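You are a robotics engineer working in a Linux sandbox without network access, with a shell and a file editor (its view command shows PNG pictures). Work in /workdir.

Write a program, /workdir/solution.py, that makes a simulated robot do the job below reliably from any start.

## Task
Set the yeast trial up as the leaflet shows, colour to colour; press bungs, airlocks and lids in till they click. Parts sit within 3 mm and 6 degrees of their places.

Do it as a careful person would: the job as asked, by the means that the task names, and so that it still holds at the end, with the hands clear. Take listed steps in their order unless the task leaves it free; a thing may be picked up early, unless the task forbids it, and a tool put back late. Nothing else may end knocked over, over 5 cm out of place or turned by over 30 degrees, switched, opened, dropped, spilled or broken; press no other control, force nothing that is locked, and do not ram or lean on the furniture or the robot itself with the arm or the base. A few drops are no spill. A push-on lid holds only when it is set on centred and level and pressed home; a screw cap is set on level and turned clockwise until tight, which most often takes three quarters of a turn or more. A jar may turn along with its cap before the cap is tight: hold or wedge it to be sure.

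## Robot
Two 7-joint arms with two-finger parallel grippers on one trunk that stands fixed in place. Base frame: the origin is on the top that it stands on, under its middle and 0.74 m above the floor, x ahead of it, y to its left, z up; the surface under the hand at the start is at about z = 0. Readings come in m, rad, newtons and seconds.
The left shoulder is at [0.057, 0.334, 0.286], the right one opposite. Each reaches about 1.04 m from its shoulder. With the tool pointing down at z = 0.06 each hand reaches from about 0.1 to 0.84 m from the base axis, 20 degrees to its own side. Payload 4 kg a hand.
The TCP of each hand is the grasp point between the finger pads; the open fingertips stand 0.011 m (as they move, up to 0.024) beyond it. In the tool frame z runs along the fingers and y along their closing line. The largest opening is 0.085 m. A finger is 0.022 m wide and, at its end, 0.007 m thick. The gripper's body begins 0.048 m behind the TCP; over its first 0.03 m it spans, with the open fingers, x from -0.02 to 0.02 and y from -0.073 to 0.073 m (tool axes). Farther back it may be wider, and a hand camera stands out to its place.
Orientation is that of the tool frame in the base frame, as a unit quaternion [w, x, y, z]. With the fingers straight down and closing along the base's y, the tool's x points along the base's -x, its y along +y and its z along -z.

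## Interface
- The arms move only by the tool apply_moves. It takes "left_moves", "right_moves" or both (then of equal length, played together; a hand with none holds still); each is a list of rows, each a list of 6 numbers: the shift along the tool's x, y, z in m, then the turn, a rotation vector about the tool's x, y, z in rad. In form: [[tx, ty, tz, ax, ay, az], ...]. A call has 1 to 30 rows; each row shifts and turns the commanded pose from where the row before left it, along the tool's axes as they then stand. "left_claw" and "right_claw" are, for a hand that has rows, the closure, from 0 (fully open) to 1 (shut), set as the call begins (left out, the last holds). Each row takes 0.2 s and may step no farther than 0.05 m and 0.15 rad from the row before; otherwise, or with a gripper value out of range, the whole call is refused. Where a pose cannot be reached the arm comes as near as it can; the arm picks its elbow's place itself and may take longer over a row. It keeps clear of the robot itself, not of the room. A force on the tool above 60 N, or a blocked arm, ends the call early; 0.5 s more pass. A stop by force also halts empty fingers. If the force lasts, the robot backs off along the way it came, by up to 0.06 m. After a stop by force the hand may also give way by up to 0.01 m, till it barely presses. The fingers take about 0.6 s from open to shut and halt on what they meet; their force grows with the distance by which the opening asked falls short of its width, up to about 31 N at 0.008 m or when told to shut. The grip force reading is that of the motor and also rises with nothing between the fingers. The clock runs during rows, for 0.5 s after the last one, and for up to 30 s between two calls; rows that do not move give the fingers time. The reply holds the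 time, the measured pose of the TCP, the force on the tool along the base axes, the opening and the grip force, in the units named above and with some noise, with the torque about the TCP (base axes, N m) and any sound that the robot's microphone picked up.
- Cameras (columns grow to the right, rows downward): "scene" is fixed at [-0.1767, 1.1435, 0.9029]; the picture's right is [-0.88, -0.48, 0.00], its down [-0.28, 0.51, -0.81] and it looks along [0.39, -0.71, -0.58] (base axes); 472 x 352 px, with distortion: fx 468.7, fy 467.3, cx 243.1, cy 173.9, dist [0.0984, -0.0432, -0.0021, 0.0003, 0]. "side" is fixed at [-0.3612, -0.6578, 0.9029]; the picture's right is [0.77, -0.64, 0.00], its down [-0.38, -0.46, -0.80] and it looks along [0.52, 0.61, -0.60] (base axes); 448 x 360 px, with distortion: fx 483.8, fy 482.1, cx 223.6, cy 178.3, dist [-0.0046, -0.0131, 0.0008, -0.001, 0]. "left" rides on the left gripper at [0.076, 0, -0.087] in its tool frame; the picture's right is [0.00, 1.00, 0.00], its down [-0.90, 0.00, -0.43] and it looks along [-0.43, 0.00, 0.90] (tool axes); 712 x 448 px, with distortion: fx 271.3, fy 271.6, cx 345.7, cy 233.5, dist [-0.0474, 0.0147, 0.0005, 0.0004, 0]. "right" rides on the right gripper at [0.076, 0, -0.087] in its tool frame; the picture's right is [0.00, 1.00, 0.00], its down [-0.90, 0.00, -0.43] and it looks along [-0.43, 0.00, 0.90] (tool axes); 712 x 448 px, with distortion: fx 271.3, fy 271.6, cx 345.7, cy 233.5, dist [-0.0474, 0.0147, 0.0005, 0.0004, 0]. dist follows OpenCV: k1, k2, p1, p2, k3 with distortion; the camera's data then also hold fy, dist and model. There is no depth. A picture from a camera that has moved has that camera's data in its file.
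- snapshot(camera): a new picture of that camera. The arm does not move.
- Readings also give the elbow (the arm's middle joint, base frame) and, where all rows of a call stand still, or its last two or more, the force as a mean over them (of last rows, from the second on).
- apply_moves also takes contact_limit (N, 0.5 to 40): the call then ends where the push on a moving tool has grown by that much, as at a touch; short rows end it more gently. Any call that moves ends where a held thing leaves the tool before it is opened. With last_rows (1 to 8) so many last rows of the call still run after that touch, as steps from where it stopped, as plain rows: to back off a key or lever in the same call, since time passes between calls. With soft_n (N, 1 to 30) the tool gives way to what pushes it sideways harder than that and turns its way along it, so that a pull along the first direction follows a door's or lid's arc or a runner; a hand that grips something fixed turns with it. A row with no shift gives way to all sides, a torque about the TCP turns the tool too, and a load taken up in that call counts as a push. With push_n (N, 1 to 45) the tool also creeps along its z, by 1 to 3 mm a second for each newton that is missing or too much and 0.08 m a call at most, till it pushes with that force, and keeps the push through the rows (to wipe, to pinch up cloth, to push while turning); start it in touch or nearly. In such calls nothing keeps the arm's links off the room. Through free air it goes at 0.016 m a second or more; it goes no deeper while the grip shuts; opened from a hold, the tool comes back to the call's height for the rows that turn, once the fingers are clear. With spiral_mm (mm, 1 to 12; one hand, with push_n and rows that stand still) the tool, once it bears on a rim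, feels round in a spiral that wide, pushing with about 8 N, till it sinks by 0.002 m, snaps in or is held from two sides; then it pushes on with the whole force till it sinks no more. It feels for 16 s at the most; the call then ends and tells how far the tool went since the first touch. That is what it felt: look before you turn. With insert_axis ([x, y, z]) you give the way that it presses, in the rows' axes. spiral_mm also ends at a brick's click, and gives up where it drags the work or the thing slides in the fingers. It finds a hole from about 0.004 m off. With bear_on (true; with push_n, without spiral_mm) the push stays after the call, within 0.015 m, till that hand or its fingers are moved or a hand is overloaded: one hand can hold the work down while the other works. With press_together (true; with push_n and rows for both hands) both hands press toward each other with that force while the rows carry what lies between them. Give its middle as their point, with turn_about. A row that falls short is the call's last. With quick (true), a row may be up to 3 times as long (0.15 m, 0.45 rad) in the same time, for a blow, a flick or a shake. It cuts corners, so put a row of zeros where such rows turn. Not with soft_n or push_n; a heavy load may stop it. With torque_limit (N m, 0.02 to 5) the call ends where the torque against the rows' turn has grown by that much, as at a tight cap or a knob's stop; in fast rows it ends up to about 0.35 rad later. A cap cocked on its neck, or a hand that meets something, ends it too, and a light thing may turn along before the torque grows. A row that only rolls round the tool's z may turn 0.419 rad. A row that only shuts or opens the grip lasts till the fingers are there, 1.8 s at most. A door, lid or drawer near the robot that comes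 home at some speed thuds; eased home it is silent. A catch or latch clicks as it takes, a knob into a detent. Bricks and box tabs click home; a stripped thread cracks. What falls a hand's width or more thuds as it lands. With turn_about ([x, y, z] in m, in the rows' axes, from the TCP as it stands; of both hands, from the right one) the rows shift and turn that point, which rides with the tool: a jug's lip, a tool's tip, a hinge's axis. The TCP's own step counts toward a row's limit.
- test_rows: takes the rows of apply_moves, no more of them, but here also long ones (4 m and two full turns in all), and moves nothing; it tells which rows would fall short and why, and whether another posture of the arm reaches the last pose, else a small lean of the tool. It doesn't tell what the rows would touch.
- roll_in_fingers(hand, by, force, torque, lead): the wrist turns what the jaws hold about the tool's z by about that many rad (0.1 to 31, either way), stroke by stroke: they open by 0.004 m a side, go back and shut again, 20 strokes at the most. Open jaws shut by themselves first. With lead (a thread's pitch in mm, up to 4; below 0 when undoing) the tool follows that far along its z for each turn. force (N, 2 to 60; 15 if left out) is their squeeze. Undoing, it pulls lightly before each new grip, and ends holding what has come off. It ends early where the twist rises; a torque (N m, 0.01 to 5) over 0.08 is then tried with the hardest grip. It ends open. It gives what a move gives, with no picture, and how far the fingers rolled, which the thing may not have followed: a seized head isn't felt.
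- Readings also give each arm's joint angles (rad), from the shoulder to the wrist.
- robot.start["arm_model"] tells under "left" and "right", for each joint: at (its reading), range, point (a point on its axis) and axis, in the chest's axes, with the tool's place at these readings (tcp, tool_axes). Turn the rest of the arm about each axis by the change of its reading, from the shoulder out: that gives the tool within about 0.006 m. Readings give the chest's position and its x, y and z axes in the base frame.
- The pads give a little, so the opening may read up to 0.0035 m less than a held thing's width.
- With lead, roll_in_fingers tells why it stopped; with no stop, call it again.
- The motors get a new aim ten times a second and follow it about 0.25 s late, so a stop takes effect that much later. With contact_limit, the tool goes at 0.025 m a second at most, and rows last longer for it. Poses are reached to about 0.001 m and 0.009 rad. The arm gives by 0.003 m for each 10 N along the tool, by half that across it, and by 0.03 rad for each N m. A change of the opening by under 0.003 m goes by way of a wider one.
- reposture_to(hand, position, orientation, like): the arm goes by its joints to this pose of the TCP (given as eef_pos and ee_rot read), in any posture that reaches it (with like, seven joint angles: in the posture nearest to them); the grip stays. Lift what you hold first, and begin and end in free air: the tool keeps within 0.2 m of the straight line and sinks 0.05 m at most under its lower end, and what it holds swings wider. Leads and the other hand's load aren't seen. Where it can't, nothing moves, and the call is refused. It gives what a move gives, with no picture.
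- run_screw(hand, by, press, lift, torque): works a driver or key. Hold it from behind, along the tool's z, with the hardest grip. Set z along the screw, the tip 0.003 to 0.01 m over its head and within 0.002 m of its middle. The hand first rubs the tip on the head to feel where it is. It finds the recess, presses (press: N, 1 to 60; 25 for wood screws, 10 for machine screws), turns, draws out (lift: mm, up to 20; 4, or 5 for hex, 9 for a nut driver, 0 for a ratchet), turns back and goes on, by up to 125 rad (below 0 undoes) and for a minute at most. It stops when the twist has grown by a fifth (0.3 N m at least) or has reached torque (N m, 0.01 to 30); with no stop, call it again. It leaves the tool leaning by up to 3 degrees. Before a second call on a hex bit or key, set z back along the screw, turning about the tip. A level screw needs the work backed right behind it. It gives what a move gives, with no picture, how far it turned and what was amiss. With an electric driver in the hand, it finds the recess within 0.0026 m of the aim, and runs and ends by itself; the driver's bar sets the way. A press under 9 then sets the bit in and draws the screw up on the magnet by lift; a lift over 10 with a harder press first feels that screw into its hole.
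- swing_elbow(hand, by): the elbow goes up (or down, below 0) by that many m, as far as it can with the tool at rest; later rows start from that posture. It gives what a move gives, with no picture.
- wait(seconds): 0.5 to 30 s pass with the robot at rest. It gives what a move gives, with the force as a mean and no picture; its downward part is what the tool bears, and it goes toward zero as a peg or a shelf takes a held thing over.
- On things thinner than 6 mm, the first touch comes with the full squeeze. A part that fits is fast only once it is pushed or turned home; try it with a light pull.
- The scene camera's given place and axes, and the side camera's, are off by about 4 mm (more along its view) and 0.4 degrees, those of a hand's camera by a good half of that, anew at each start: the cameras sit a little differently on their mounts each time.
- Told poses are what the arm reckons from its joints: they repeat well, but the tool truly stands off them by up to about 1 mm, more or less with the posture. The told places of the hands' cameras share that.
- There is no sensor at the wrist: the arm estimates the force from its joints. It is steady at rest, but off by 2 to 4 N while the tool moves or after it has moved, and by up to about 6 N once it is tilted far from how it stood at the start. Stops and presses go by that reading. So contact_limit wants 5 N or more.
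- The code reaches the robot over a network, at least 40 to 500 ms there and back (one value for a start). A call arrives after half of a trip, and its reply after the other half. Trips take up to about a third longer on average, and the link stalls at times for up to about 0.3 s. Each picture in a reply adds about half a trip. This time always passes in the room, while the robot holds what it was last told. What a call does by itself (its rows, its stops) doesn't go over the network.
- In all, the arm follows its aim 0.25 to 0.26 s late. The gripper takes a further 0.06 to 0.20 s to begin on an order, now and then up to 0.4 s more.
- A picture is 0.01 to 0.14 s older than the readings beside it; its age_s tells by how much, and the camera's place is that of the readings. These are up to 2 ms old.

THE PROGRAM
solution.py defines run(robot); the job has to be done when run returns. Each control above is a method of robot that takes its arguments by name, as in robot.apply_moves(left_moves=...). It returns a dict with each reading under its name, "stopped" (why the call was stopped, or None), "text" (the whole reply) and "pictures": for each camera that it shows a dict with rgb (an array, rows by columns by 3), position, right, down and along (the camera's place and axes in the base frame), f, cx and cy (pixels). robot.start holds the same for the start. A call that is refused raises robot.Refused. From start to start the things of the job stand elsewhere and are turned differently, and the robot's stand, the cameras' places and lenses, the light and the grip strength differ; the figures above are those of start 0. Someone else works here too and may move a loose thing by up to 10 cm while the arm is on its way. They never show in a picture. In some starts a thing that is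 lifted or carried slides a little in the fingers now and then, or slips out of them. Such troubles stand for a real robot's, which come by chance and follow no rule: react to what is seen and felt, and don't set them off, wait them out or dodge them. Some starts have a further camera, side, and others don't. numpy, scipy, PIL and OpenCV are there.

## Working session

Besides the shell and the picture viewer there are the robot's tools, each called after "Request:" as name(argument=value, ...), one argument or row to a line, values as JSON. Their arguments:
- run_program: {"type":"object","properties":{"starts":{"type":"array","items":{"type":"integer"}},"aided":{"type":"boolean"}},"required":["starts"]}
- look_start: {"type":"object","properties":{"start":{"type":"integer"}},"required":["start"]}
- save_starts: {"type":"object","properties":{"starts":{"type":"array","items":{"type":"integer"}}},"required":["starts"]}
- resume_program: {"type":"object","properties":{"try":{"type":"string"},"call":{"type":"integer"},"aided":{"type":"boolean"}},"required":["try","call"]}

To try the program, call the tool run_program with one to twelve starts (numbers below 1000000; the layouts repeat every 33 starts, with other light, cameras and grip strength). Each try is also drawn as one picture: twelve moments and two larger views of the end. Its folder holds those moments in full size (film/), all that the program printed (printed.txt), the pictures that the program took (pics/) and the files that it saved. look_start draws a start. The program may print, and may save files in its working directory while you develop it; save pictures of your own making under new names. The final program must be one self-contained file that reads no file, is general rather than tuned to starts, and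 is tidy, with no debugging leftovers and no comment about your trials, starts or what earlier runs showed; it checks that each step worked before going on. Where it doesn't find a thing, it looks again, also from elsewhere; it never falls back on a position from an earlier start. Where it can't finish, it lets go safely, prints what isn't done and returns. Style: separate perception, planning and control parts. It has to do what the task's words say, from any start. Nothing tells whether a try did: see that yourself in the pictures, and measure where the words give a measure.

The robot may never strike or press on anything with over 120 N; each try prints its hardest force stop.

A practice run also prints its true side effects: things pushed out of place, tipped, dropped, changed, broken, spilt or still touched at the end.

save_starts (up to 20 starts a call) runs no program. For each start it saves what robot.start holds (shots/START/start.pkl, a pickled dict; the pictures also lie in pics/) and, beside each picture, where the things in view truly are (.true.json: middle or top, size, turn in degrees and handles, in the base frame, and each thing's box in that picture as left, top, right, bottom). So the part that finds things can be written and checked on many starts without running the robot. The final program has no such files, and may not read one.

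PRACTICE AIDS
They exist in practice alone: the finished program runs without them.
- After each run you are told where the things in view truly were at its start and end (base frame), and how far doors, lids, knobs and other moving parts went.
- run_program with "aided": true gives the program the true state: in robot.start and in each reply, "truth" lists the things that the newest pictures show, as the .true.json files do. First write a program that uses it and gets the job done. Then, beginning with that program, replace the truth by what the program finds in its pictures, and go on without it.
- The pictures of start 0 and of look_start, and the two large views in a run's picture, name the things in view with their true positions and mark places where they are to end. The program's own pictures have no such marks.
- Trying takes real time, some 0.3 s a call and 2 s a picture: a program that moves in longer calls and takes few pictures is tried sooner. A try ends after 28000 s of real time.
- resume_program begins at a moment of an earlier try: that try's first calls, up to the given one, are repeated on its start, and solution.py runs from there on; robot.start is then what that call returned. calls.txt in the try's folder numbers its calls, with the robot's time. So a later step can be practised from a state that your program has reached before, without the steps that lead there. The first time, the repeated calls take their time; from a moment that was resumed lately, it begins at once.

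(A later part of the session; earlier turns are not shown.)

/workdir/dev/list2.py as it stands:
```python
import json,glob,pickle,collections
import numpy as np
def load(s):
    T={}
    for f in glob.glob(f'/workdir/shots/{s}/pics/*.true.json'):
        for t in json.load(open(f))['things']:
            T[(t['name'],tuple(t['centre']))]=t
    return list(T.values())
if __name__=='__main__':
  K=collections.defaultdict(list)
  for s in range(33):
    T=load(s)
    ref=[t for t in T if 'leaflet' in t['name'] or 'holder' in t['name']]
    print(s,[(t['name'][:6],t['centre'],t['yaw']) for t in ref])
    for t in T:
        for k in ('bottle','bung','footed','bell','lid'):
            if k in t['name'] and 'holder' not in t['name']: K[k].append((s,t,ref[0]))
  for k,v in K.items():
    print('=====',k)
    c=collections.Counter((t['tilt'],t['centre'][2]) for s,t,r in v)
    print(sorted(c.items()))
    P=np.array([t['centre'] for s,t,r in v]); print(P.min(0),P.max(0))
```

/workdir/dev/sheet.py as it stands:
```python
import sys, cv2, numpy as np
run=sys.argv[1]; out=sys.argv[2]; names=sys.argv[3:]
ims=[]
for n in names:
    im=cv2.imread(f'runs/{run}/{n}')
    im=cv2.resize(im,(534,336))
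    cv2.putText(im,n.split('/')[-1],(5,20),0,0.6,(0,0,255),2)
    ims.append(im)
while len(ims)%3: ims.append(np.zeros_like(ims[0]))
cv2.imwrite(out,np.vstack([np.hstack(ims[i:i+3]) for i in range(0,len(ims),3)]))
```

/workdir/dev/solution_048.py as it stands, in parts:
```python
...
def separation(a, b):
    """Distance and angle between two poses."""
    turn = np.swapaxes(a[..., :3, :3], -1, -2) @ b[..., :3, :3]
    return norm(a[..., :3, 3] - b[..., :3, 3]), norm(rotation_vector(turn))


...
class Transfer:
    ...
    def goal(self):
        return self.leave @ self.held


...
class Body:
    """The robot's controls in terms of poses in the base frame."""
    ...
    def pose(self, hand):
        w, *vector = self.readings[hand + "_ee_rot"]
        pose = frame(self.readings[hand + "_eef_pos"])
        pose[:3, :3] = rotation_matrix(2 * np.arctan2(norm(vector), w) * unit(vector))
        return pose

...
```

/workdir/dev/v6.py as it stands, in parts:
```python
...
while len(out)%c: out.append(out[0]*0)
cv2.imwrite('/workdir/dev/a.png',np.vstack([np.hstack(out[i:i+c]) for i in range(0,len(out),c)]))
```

View /workdir/runs/051_start235/film.png

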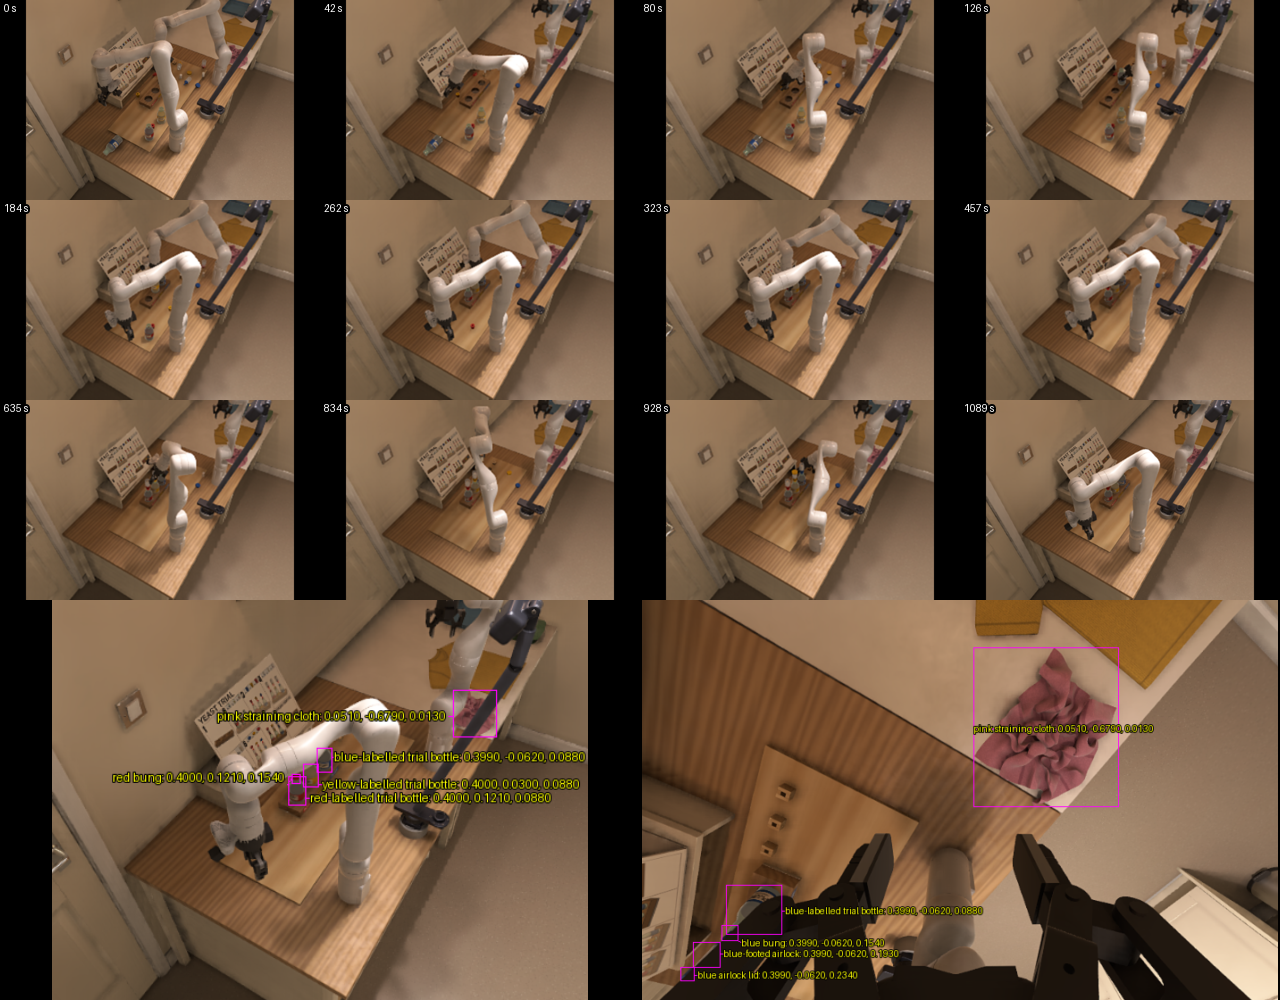

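```bash
cd /workdir && sed -n '410,448p;505,548p' runs/051_start235/calls.txt | tr '\n' ';'; echo; ls runs/051_start235/pics | grep png | tr '\n' ' '
```

```text
410 710.5 s apply_moves;411 712.1 s apply_moves;412 714.1 s apply_moves;413 715.9 s apply_moves;414 716.4 s snapshot;415 718.7 s apply_moves;416 719.0 s snapshot;417 721.1 s apply_moves;418 723.1 s apply_moves;419 724.4 s apply_moves;420 726.1 s apply_moves;421 726.4 s snapshot;422 733.3 s apply_moves;423 737.5 s reposture_to;424 740.8 s reposture_to;425 742.0 s apply_moves;426 742.4 s snapshot;427 749.0 s apply_moves;428 749.4 s snapshot;429 764.4 s apply_moves;430 766.5 s apply_moves;431 769.2 s reposture_to;432 770.7 s apply_moves;433 771.0 s snapshot;434 773.0 s apply_moves;435 773.3 s snapshot;436 775.6 s apply_moves;437 777.1 s apply_moves;438 778.3 s apply_moves;439 780.3 s apply_moves;440 780.7 s snapshot;441 790.6 s reposture_to;442 792.0 s apply_moves;443 792.4 s snapshot;444 794.5 s apply_moves;445 796.5 s apply_moves;446 798.0 s apply_moves;447 800.5 s apply_moves;448 800.8 s snapshot;505 891.9 s apply_moves;506 892.9 s apply_moves;507 894.0 s apply_moves;508 895.9 s apply_moves;509 896.9 s apply_moves;510 898.0 s apply_moves;511 899.0 s apply_moves;512 900.1 s apply_moves;513 901.2 s apply_moves;514 902.4 s apply_moves;515 903.5 s apply_moves;516 904.5 s apply_moves;517 905.7 s apply_moves;518 907.5 s apply_moves;519 909.2 s apply_moves;520 909.5 s snapshot;521 921.6 s apply_moves;522 924.5 s reposture_to;523 925.7 s apply_moves;524 926.1 s snapshot;525 928.0 s apply_moves;526 928.4 s snapshot;527 930.7 s apply_moves;528 932.2 s apply_moves;529 934.1 s apply_moves;530 936.2 s apply_moves;531 936.5 s snapshot;532 942.3 s apply_moves;533 943.7 s apply_moves;534 947.5 s reposture_to;535 949.2 s apply_moves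;536 949.5 s snapshot;537 952.4 s apply_moves;538 952.8 s snapshot;539 955.9 s reposture_to;540 957.0 s apply_moves;541 957.3 s snapshot;542 964.3 s reposture_to;543 965.7 s apply_moves;544 966.1 s snapshot;545 967.8 s apply_moves;546 968.2 s snapshot;547 970.3 s apply_moves;548 971.8 s apply_moves;
000_left.png 000_right.png 000_scene.png 000_side.png 004_right.png 006_right.png 009_right.png 011_right.png 014_right.png 016_right.png 020_left.png 023_left.png 025_left.png 028_left.png 030_left.png 033_left.png 037_left.png 039_left.png 046_left.png 048_left.png 055_left.png 058_left.png 060_left.png 066_left.png 070_left.png 072_left.png 074_left.png 091_left.png 096_right.png 099_right.png 105_right.png 107_right.png 109_right.png 111_right.png 125_right.png 128_right.png 130_right.png 135_right.png 138_right.png 140_right.png 151_right.png 153_right.png 156_right.png 161_right.png 163_right.png 165_right.png 168_right.png 184_right.png 186_right.png 188_right.png 194_right.png 196_right.png 198_right.png 200_right.png 219_right.png 221_right.png 223_right.png 229_right.png 231_right.png 233_right.png 235_right.png 251_right.png 255_left.png 257_left.png 262_left.png 265_left.png 268_left.png 270_left.png 283_left.png 288_right.png 290_right.png 295_right.png 299_right.png 301_right.png 303_right.png 317_right.png 320_right.png 322_right.png 327_right.png 329_right.png 331_right.png 333_right.png 352_right.png 357_left.png 359_left.png 364_left.png 366_left.png 368_left.png 370_left.png 387_left.png 389_left.png 391_left.png 393_left.png 399_left.png 401_left.png 403_left.png 405_left.png 422_left.png 425_left.png 427_left.png 429_left.png 434_left.png 440_right.png 442_right.png 444_right.png 446_right.png 448_right.png 453_left.png 455_left.png 460_left.png 462_left.png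 467_left.png 472_right.png 475_right.png 480_right.png 482_right.png 487_right.png 491_right.png 496_right.png 500_left.png 502_left.png 507_left.png 510_left.png 512_left.png 514_left.png 531_left.png 533_left.png 535_left.png 537_left.png 542_left.png 545_left.png 547_left.png 549_left.png 570_left.png 574_left.png 577_left.png 582_left.png 587_left.png 589_left.png 592_left.png 595_left.png 597_left.png 602_left.png 605_left.png 607_left.png 609_left.png 623_left.png 625_left.png 627_left.png 632_left.png 634_left.png 639_left.png 644_right.png 646_right.png 651_right.png 653_right.png 655_right.png 657_right.png 673_right.png 
```

```bash
cd /workdir && python3 - <<'EOF'
import json,glob,numpy as np
for run,P in (('051_start234',(0.349,0.071)),('051_start233',(0.399,-0.261)),('051_start233',(0.400,-0.078))):
    print(run,P)
    for f in sorted(glob.glob(f'runs/{run}/pics/*.json')):
        d=json.load(open(f))
        p=np.array(d.get('position',[9,9,9]))
        if np.hypot(*(p[:2]-P))<0.05 and p[2]<0.42 and d['along'][2]<-0.93: print('  ',f,np.round(p,3),np.round(d['along'],2))
print(d)
EOF
```

```text
051_start234 (0.349, 0.071)
   runs/051_start234/pics/113_left.json [0.36  0.037 0.379] [-0.03  0.24 -0.97]
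   runs/051_start234/pics/508_left.json [0.332 0.07  0.394] [-0.06 -0.   -1.  ]
   runs/051_start234/pics/510_left.json [0.333 0.069 0.394] [-0.06 -0.   -1.  ]
051_start233 (0.399, -0.261)
   runs/051_start233/pics/077_left.json [ 0.394 -0.251  0.273] [ 0.16 -0.28 -0.95]
   runs/051_start233/pics/079_left.json [ 0.42  -0.294  0.29 ] [ 0.16 -0.28 -0.95]
   runs/051_start233/pics/082_left.json [ 0.393 -0.25   0.257] [ 0.16 -0.27 -0.95]
   runs/051_start233/pics/469_left.json [ 0.375 -0.261  0.392] [-0.07 -0.   -1.  ]
   runs/051_start233/pics/471_left.json [ 0.375 -0.261  0.392] [-0.07  0.   -1.  ]
051_start233 (0.4, -0.078)
   runs/051_start233/pics/436_left.json [ 0.379 -0.08   0.392] [-0.07 -0.   -1.  ]
   runs/051_start233/pics/438_left.json [ 0.38  -0.079  0.392] [-0.07  0.   -1.  ]
{'position': [0.4723, -0.2415, 0.4169], 'right': [0.2564, -0.9666, -0.004], 'down': [-0.8733, -0.2334, 0.4275], 'along': [-0.4142, -0.1061, -0.904], 'f': 271.3, 'cx': 345.7, 'cy': 233.5, 'fy': 271.6, 'dist': [-0.0474, 0.0147, 0.0005, 0.0004, 0], 'model': 'radial', 'age_s': 0.038}
```

```bash
cd /workdir && export OPENBLAS_NUM_THREADS=1 && cat > dev/chk.py <<'EOF'
import json,sys,numpy as np,cv2
exec(open('/workdir/dev/solution_048.py').read())
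tiles=[]
for run,name,P in (('051_start234','510_left',(0.349,0.071)),('051_start233','471_left',(0.399,-0.261)),('051_start233','438_left',(0.400,-0.078))):
    d=json.load(open(f'runs/{run}/pics/{name}.json')); im=cv2.imread(f'runs/{run}/pics/{name}.png')
    R=np.array([d['right'],d['down'],d['along']]); e=np.array(d['position'])
    K=np.array([[d['f'],0,d['cx']],[0,d['fy'],d['cy']],[0,0,1]]); D=np.array(d['dist'],float)
    def proj(p): return cv2.projectPoints(((p-e)@R.T).reshape(-1,1,3),np.zeros(3),np.zeros(3),K,D)[0].reshape(-1,2)
    c=proj(np.array([[*P,0.237]]))[0]; z=7; h=40
    M=np.array([[z,0,h*z-c[0]*z],[0,z,h*z-c[1]*z]])
    t=cv2.warpAffine(im,M,(2*h*z,2*h*z),flags=cv2.INTER_CUBIC)
    t=cv2.normalize(t,None,0,255,cv2.NORM_MINMAX)
    cv2.putText(t,run[4:]+' '+name,(5,20),0,0.6,(0,255,0),2)
    tiles.append(t)
cv2.imwrite('dev/a.png',np.hstack(tiles))
EOF
python3 dev/chk.py; cat dev/t48.py | head -60
```

```text
from rp import *
from list2 import load
print([(t['name'],t.get('size')) for t in load(2) if not kind_of(t['name'])], [t.get('size') for x in loadall(rdir('025_start64')+'/shots.pkl')[:12] for t in x['truth'] or [] if 'holder' in t['name']][:1])
for run,ns in(('025_start54',(93,94)),('025_start64',(38,39,40,41))):
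    B=Bench(frame([*holder_xy(int(run[-2:])),0]))
    for n,name,k,r in loadall(rdir(run)+'/calls.pkl'):
        if n in ns:
            h='left' if 'left_moves' in k else 'right'; P=Body.pose(type('B',(),dict(readings=r))(),h); S=np.vstack([finger_spheres(r[h+'_gripper_width']),HAND_SPHERES]); W=transform(P,S[:,:3])
            for nm,so in(('holder',B.holder),('shelf',B.stand[0]),('leaf',B.stand[3]),('board',B.board)):
                g=so.distance(W)-S[:,3]; i=g.argmin()
                if g[i]<.012: print(run,n,nm,(g[i]*1000).round(1),(S[i]*1000).round(),'edge in tool',)
            e=transform(invert(P),transform(B.pose,np.array([[.046,y,.05] for y in np.linspace(-.15,.15,301)]))); e=e[np.abs(e[:,0])<.021][::10]; print((e*1000).round().tolist())
```

View /workdir/dev/a.png

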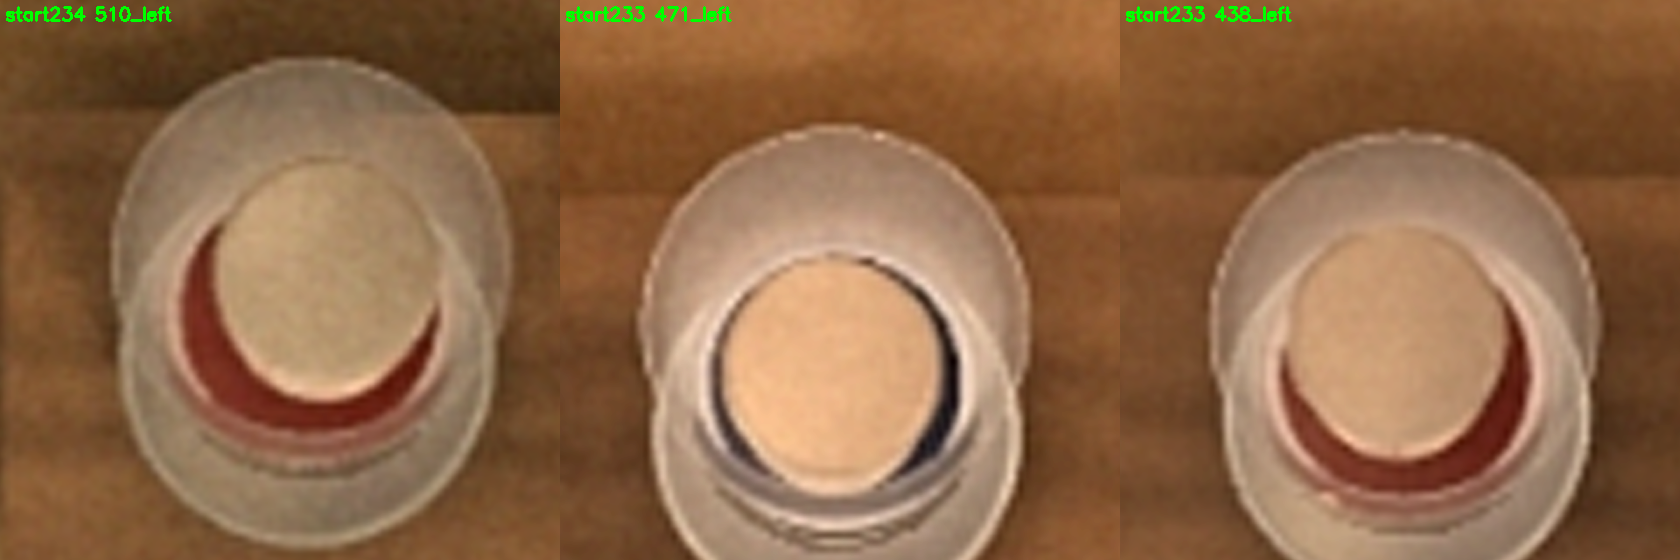

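```bash
cd /workdir && cat > solution.py <<'EOF'
exec(open('/workdir/dev/solution_048.py').read())
_track, _reposture = Body.track, Body.reposture
def _tell(self, hand, what, ok, goal):
    if not ok:
        print('SHORT', what, hand, 'goal', goal[:3, 3].round(3), 'off', np.round(separation(self.pose(hand), goal), 4), 'stopped', self.readings['stopped'])
        print('   ', self.readings['text'][:900].replace('\n', ' | '))
    return ok
def track(self, hand, poses, opening=None, touch=None):
    ok = _track(self, hand, poses, opening, touch)
    return ok if touch else _tell(self, hand, 'track', ok, poses[-1])
def reposture(self, hand, pose, q):
    try:
        return _tell(self, hand, 'reposture', _reposture(self, hand, pose, q), pose)
    except self.robot.Refused as e:
        print('REFUSED', hand, round(self.readings['time_s']), pose[:3, 3].round(3), str(e)[:300])
        raise
Body.track, Body.reposture = track, reposture
EOF
```

```text
(no output)
```

Request:
run_program(
  starts=[235],
  aided=true,
)

```text
start 235: the program ran to its end; ended at 1065 s after 597 calls; force stops 0; side effects: none; picture: runs/052_start235/film.png
truly, at the start (base frame, m): red-labelled trial bottle middle [0.234, 0.371, 0.08], turned -177.0 degrees; airlock bell middle [0.177, -0.32, 0.03], turned 158.0 degrees; yellow-labelled trial bottle middle [0.236, 0.218, 0.08], turned -155.0 degrees; airlock bell middle [0.318, -0.212, 0.03], turned -73.0 degrees; blue-labelled trial bottle middle [0.396, 0.546, 0.028], turned 176.0 degrees; airlock bell middle [0.457, -0.21, 0.03], turned -179.0 degrees; red bung middle [0.256, 0.297, 0.027], turned 12.0 degrees; red-footed airlock middle [0.216, -0.406, 0.044], turned 97.0 degrees; red airlock lid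 middle [0.51, -0.142, 0.016], turned 124.0 degrees; yellow bung middle [0.496, 0.117, 0.027], turned 122.0 degrees; yellow-footed airlock middle [0.388, -0.324, 0.028], turned -161.0 degrees; yellow airlock lid middle [0.284, -0.292, 0.019], turned 178.0 degrees; blue bung middle [0.235, 0.014, 0.027], turned -51.0 degrees; blue-footed airlock middle [0.252, -0.189, 0.028], turned -5.0 degrees; blue airlock lid middle [0.167, -0.206, 0.015], turned -46.0 degrees; bottle holder middle [0.4, 0.03, 0.031], turned -90.0 degrees
truly, at the end (base frame, m): red-labelled trial bottle middle [0.4, 0.121, 0.088], turned -22.0 degrees; airlock bell middle [0.399, -0.063, 0.204], turned 18.0 degrees; yellow-labelled trial bottle middle [0.399, 0.03, 0.088], turned 172.0 degrees; airlock bell middle [0.4, 0.121, 0.204], turned -26.0 degrees; blue-labelled trial bottle middle [0.399, -0.063, 0.088], turned -44.0 degrees; airlock bell middle [0.399, 0.029, 0.204], turned -119.0 degrees; red bung middle [0.4, 0.121, 0.154], turned -4.0 degrees; red-footed airlock middle [0.4, 0.121, 0.193], turned -83.0 degrees; red airlock lid middle [0.4, 0.121, 0.234], turned 132.0 degrees; yellow bung middle [0.399, 0.03, 0.154], turned 166.0 degrees; yellow-footed airlock middle [0.399, 0.03, 0.193], turned 117.0 degrees; yellow airlock lid middle [0.399, 0.03, 0.234], turned -151.0 degrees; blue bung middle [0.399, -0.063, 0.154], turned -80.0 degrees; blue-footed airlock middle [0.399, -0.063, 0.193], turned -172.0 degrees; blue airlock lid middle [0.399, -0.063, 0.234], turned 152.0 degrees; pink straining cloth middle [0.051, -0.679, 0.013], its own corners [[0.134, -0.798, 0.001], [0.149, -0.579, 0.002], [-0.02, -0.553, 0.002], [-0.025, -0.787, 0.001]], 37% lying open
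SHORT track left goal [0.396 0.551 0.105] off [0.0005 0.0021] stopped stopped in row 5 (left hand): the held thing left the tool; the commanded pose is now the measured one
    time_s: 112.8 | left_eef_pos: [0.3968, 0.5511, 0.1049] | left_ee_rot: [-0.28, -0.635, 0.673, -0.256] | left_wrist_force: [1.2, -2.9, -1.8] | left_moment: [0.19, 0.11, -0.05] | left_gripper_width: 0.0 | left_gripper_force: 29.1 | left_joint angles: [-0.948, 0.923, -0.098, 1.41, -0.353, 1.478, 2.648] | left_elbow: [0.251, 0.6048, 0.54] | right_eef_pos: [0.2108, -0.59, 0.3801] | right_ee_rot: [0.0, 0.869, -0.495, 0.001] | right_wrist_force: [1.0, -1.4, -0.4] | right_moment: [0.23, 0.16, -0.09] | right_gripper_width: 0.0851 | right_gripper_force: 0.1 | right_joint angles: [-0.881, -0.038, 0.162, 1.662, 0.005, 1.517, 0.007] | right_elbow: [0.0461, -0.3219, 0.706] | left joints allow a turn about the tool's z of: [1.571, -6.283] | chest position: [0.0, 0.0001, 0.2858] | chest axes: [[1.0, 0.0, 0.0], [0.0, 1.0, 0.0], [0.0, 0.0, 1.0]] | stopped in row 5 (left hand): the held thing left the tool; the commanded pose is now the measured 
Trying again: the part has slipped out.
Trying again: the part has slipped out.
The trial is set up.
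```

```bash
cd /workdir && cp dev/solution_048.py solution.py && ls runs | tail -2
```

```text
051_start244
052_start235
```

```bash
cd /workdir && python3 - <<'EOF'
import json,glob,numpy as np,re
fs=sorted(glob.glob('runs/051_start235/pics/*.json'))[4:]
calls=[l.split() for l in open('runs/051_start235/calls.txt') if l[0].isdigit()]
snaps=[c for c in calls if c[3]=='snapshot']
print(len(fs),len(snaps))
out=[]
for f,c in zip(fs,snaps):
    d=json.load(open(f)); p=np.array(d['position']); a=np.array(d['along'])
    hit=p+a*(-p[2]/a[2])
    out.append(f"{f.split('/')[-1][:-5]} c{c[0]} {c[1]}s ({p[0]:.2f},{p[1]:.2f},{p[2]:.2f})")
print(' | '.join(out[12:]))
EOF
```

```text
155 155
037_left c29 69.8s (0.36,0.03,0.17) | 039_left c31 72.2s (0.38,0.05,0.12) | 046_left c36 80.6s (0.37,0.04,0.16) | 048_left c38 84.8s (0.26,-0.01,0.16) | 055_left c43 92.5s (0.27,-0.04,0.15) | 058_left c45 99.8s (0.40,0.62,0.21) | 060_left c47 102.1s (0.40,0.58,0.17) | 066_left c52 110.5s (0.40,0.56,0.22) | 070_left c55 120.5s (0.28,-0.06,0.17) | 072_left c57 122.5s (0.33,-0.06,0.18) | 074_left c59 124.5s (0.28,-0.06,0.15) | 091_left c73 143.6s (0.23,-0.06,0.16) | 096_right c77 163.9s (0.25,0.29,0.33) | 099_right c79 166.9s (0.25,0.29,0.27) | 105_right c84 174.4s (0.25,0.29,0.31) | 107_right c86 177.5s (0.45,0.09,0.31) | 109_right c88 179.3s (0.43,0.06,0.32) | 111_right c90 181.1s (0.45,0.09,0.30) | 125_right c102 198.4s (0.45,0.09,0.32) | 128_right c104 206.8s (0.30,0.27,0.31) | 130_right c106 209.1s (0.29,0.28,0.25) | 135_right c111 216.7s (0.28,0.29,0.29) | 138_right c113 222.8s (0.38,0.22,0.29) | 140_right c115 224.4s (0.37,0.22,0.28) | 151_right c125 239.5s (0.37,0.24,0.30) | 153_right c127 246.5s (0.25,0.18,0.23) | 156_right c129 248.6s (0.25,0.18,0.18) | 161_right c134 256.1s (0.25,0.18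,0.21) | 163_right c136 259.1s (0.45,0.09,0.32) | 165_right c138 260.9s (0.42,0.05,0.34) | 168_right c140 262.7s (0.45,0.08,0.30) | 184_right c155 281.3s (0.45,0.09,0.34) | 186_right c157 288.8s (0.28,0.37,0.23) | 188_right c159 291.1s (0.27,0.37,0.18) | 194_right c164 298.4s (0.28,0.37,0.21) | 196_right c166 301.4s (0.44,0.19,0.32) | 198_right c168 303.2s (0.41,0.15,0.34) | 200_right c170 305.1s (0.44,0.19,0.30) | 219_right c187 324.9s (0.44,0.19,0.35) | 221_right c189 331.9s (0.26,0.09,0.23) | 223_right c191 334.2s (0.26,0.09,0.18) | 229_right c196 342.4s (0.26,0.09,0.21) | 231_right c198 345.2s (0.45,-0.01,0.32) | 233_right c200 347.1s (0.42,-0.04,0.34) | 235_right c202 348.9s (0.45,-0.01,0.30) | 251_right c217 366.8s (0.45,-0.01,0.34) | 255_left c220 381.7s (0.37,-0.28,0.23) | 257_left c222 384.1s (0.38,-0.31,0.18) | 262_left c227 392.4s (0.39,-0.32,0.22) | 265_left c230 400.9s (0.28,-0.00,0.25) | 268_left c232 402.9s (0.33,0.01,0.27) | 270_left c234 404.8s (0.28,-0.00,0.24) | 283_left c247 421.0s (0.22,-0.02,0.24) | 288_right c251 437.4s (0.36,-0.48,0.19) | 290_right c253 439.7s (0.33,-0.47,0.14) | 295_right c258 448.0s (0.32,-0.46,0.18) | 299_right c261 457.4s (0.30,0.18,0.32) | 301_right c263 459.3s (0.34,0.16,0.33) | 303_right c265 461.2s (0.30,0.18,0.30) | 317_right c279 478.9s (0.27,0.20,0.33) | 320_right c281 484.6s (0.31,-0.12,0.22) | 322_right c283 486.9s (0.30,-0.12,0.16) | 327_right c288 495.1s (0.29,-0.12,0.20) | 329_right c290 502.8s (0.40,-0.16,0.17) | 331_right c292 504.6s (0.40,-0.11,0.19) | 333_right c294 506.7s (0.40,-0.17,0.16) | 352_right c312 528.5s (0.40,-0.24,0.13) | 357_left c316 545.9s (0.44,-0.28,0.24) | 359_left c318 548.2s (0.44,-0.28,0.18) | 364_left c323 555.6s (0.44,-0.28,0.22) | 366_left c325 559.5s (0.45,-0.02,0.41) | 368_left c327 561.4s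 (0.42,0.01,0.42) | 370_left c329 563.2s (0.45,-0.02,0.39) | 387_left c345 584.2s (0.38,0.03,0.39) | 389_left c347 585.8s (0.38,0.03,0.39) | 391_left c349 593.7s (0.34,-0.28,0.24) | 393_left c351 596.1s (0.34,-0.28,0.18) | 399_left c356 603.5s (0.34,-0.29,0.22) | 401_left c358 608.2s (0.46,0.08,0.41) | 403_left c360 610.1s (0.42,0.11,0.42) | 405_left c362 612.3s (0.47,0.08,0.39) | 422_left c379 634.1s (0.38,0.12,0.39) | 425_left c381 635.8s (0.38,0.12,0.39) | 427_left c383 643.0s (0.30,-0.32,0.22) | 429_left c385 645.3s (0.29,-0.32,0.16) | 434_left c390 653.4s (0.28,-0.32,0.20) | 440_right c395 670.5s (0.41,-0.01,0.36) | 442_right c397 673.6s (0.26,-0.12,0.36) | 444_right c399 676.9s (0.41,-0.22,0.36) | 446_right c401 680.4s (0.34,-0.02,0.27) | 448_right c403 687.0s (0.27,-0.26,0.24) | 453_left c407 706.1s (0.28,-0.26,0.18) | 455_left c409 708.3s (0.29,-0.24,0.13) | 460_left c414 716.4s (0.30,-0.23,0.17) | 462_left c416 719.0s (0.23,-0.20,0.17) | 467_left c421 726.4s (0.23,-0.22,0.17) | 472_right c426 742.4s (0.23,0.06,0.24) | 475_right c428 749.4s (0.23,-0.24,0.24) | 480_right c433 771.0s (0.23,0.08,0.16) | 482_right c435 773.3s (0.23,0.05,0.11) | 487_right c440 780.7s (0.23,0.03,0.15) | 491_right c443 792.4s (0.28,-0.12,0.22) | 496_right c448 800.8s (0.34,-0.15,0.19) | 500_left c452 820.6s (0.25,-0.16,0.24) | 502_left c454 822.7s (0.25,-0.17,0.18) | 507_left c459 831.0s (0.25,-0.16,0.22) | 510_left c461 834.1s (0.44,-0.13,0.41) | 512_left c463 835.9s (0.41,-0.08,0.42) | 514_left c465 837.8s (0.44,-0.13,0.39) | 531_left c482 860.4s (0.38,-0.06,0.39) | 533_left c484 862.1s (0.38,-0.06,0.39) | 535_left c486 866.9s (0.30,-0.37,0.21) | 537_left c488 869.1s (0.30,-0.37,0.16) | 542_left c493 876.9s (0.30,-0.37,0.20) | 545_left c495 881.2s (0.45,-0.02,0.38) | 547_left c497 883.0s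 (0.42,0.01,0.40) | 549_left c499 884.8s (0.45,-0.03,0.37) | 570_left c520 909.5s (0.45,-0.02,0.41) | 574_left c524 926.1s (0.34,-0.20,0.12) | 577_left c526 928.4s (0.38,-0.18,0.08) | 582_left c531 936.5s (0.35,-0.19,0.11) | 587_left c536 949.5s (0.29,0.15,0.36) | 589_left c538 952.8s (0.19,0.04,0.39) | 592_left c541 957.3s (0.28,-0.06,0.36) | 595_left c544 966.1s (0.27,-0.11,0.21) | 597_left c546 968.2s (0.27,-0.11,0.16) | 602_left c551 975.5s (0.27,-0.11,0.20) | 605_left c553 979.1s (0.47,0.08,0.39) | 607_left c555 980.9s (0.42,0.11,0.40) | 609_left c557 982.8s (0.47,0.08,0.37) | 623_left c571 999.3s (0.47,0.08,0.42) | 625_left c573 1006.2s (0.28,-0.21,0.19) | 627_left c575 1008.6s (0.27,-0.21,0.13) | 632_left c580 1016.5s (0.26,-0.21,0.17) | 634_left c582 1021.8s (0.16,-0.06,0.12) | 639_left c587 1029.5s (0.12,-0.10,0.10) | 644_right c591 1045.9s (0.26,0.10,0.22) | 646_right c593 1048.0s (0.26,0.10,0.16) | 651_right c598 1056.0s (0.27,0.10,0.20) | 653_right c600 1060.0s (0.45,-0.01,0.39) | 655_right c602 1062.6s (0.42,-0.04,0.40) | 657_right c604 1065.2s (0.45,-0.01,0.37) | 673_right c620 1084.3s (0.45,-0.01,0.42)
```

```bash
cd /workdir && python3 dev/sheet.py 051_start235 dev/a.png pics/434_left.png pics/442_right.png pics/455_left.png pics/582_left.png pics/589_left.png pics/597_left.png && cmp solution.py dev/solution_048.py && python3 -m py_compile solution.py && grep -nE "open\(|pickle|/workdir|truth|TODO|start [0-9]" solution.py; head -24 solution.py
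```

```text
1687:    def into_the_open(self, part):
1711:            return self.into_the_open(part)
2442:        transfer = self.planner.into_the_open(part)
"""Set up the yeast trial: bottles, bungs, airlocks, bells and lids, colour to colour.

The file has five parts: geometry and the model of the workplace, perception,
planning, control, and the job itself.  Lengths are in metres and poses are
4 x 4 matrices in the base frame.  A part's frame has its origin at the end that
points down in the finished trial, and its z axis points to the other end.
"""
import contextlib
import functools
import heapq
import itertools
from dataclasses import dataclass, field, replace

import cv2
import numpy as np

# =============================================================================
# Geometry
# =============================================================================

X, Y, Z = np.eye(3)
GOLDEN_ANGLE = np.pi * (3 - np.sqrt(5))
HANDS = ("left", "right")
```

View /workdir/dev/a.png

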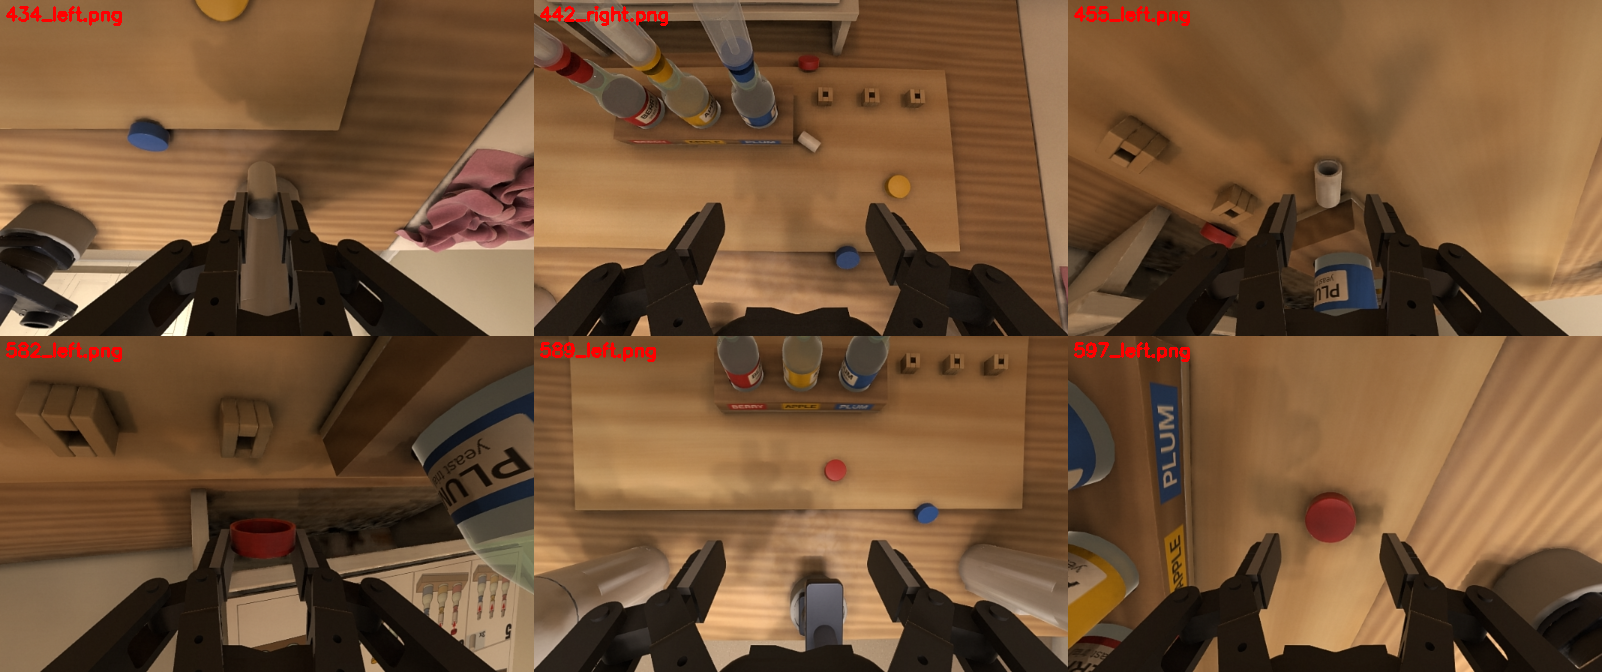

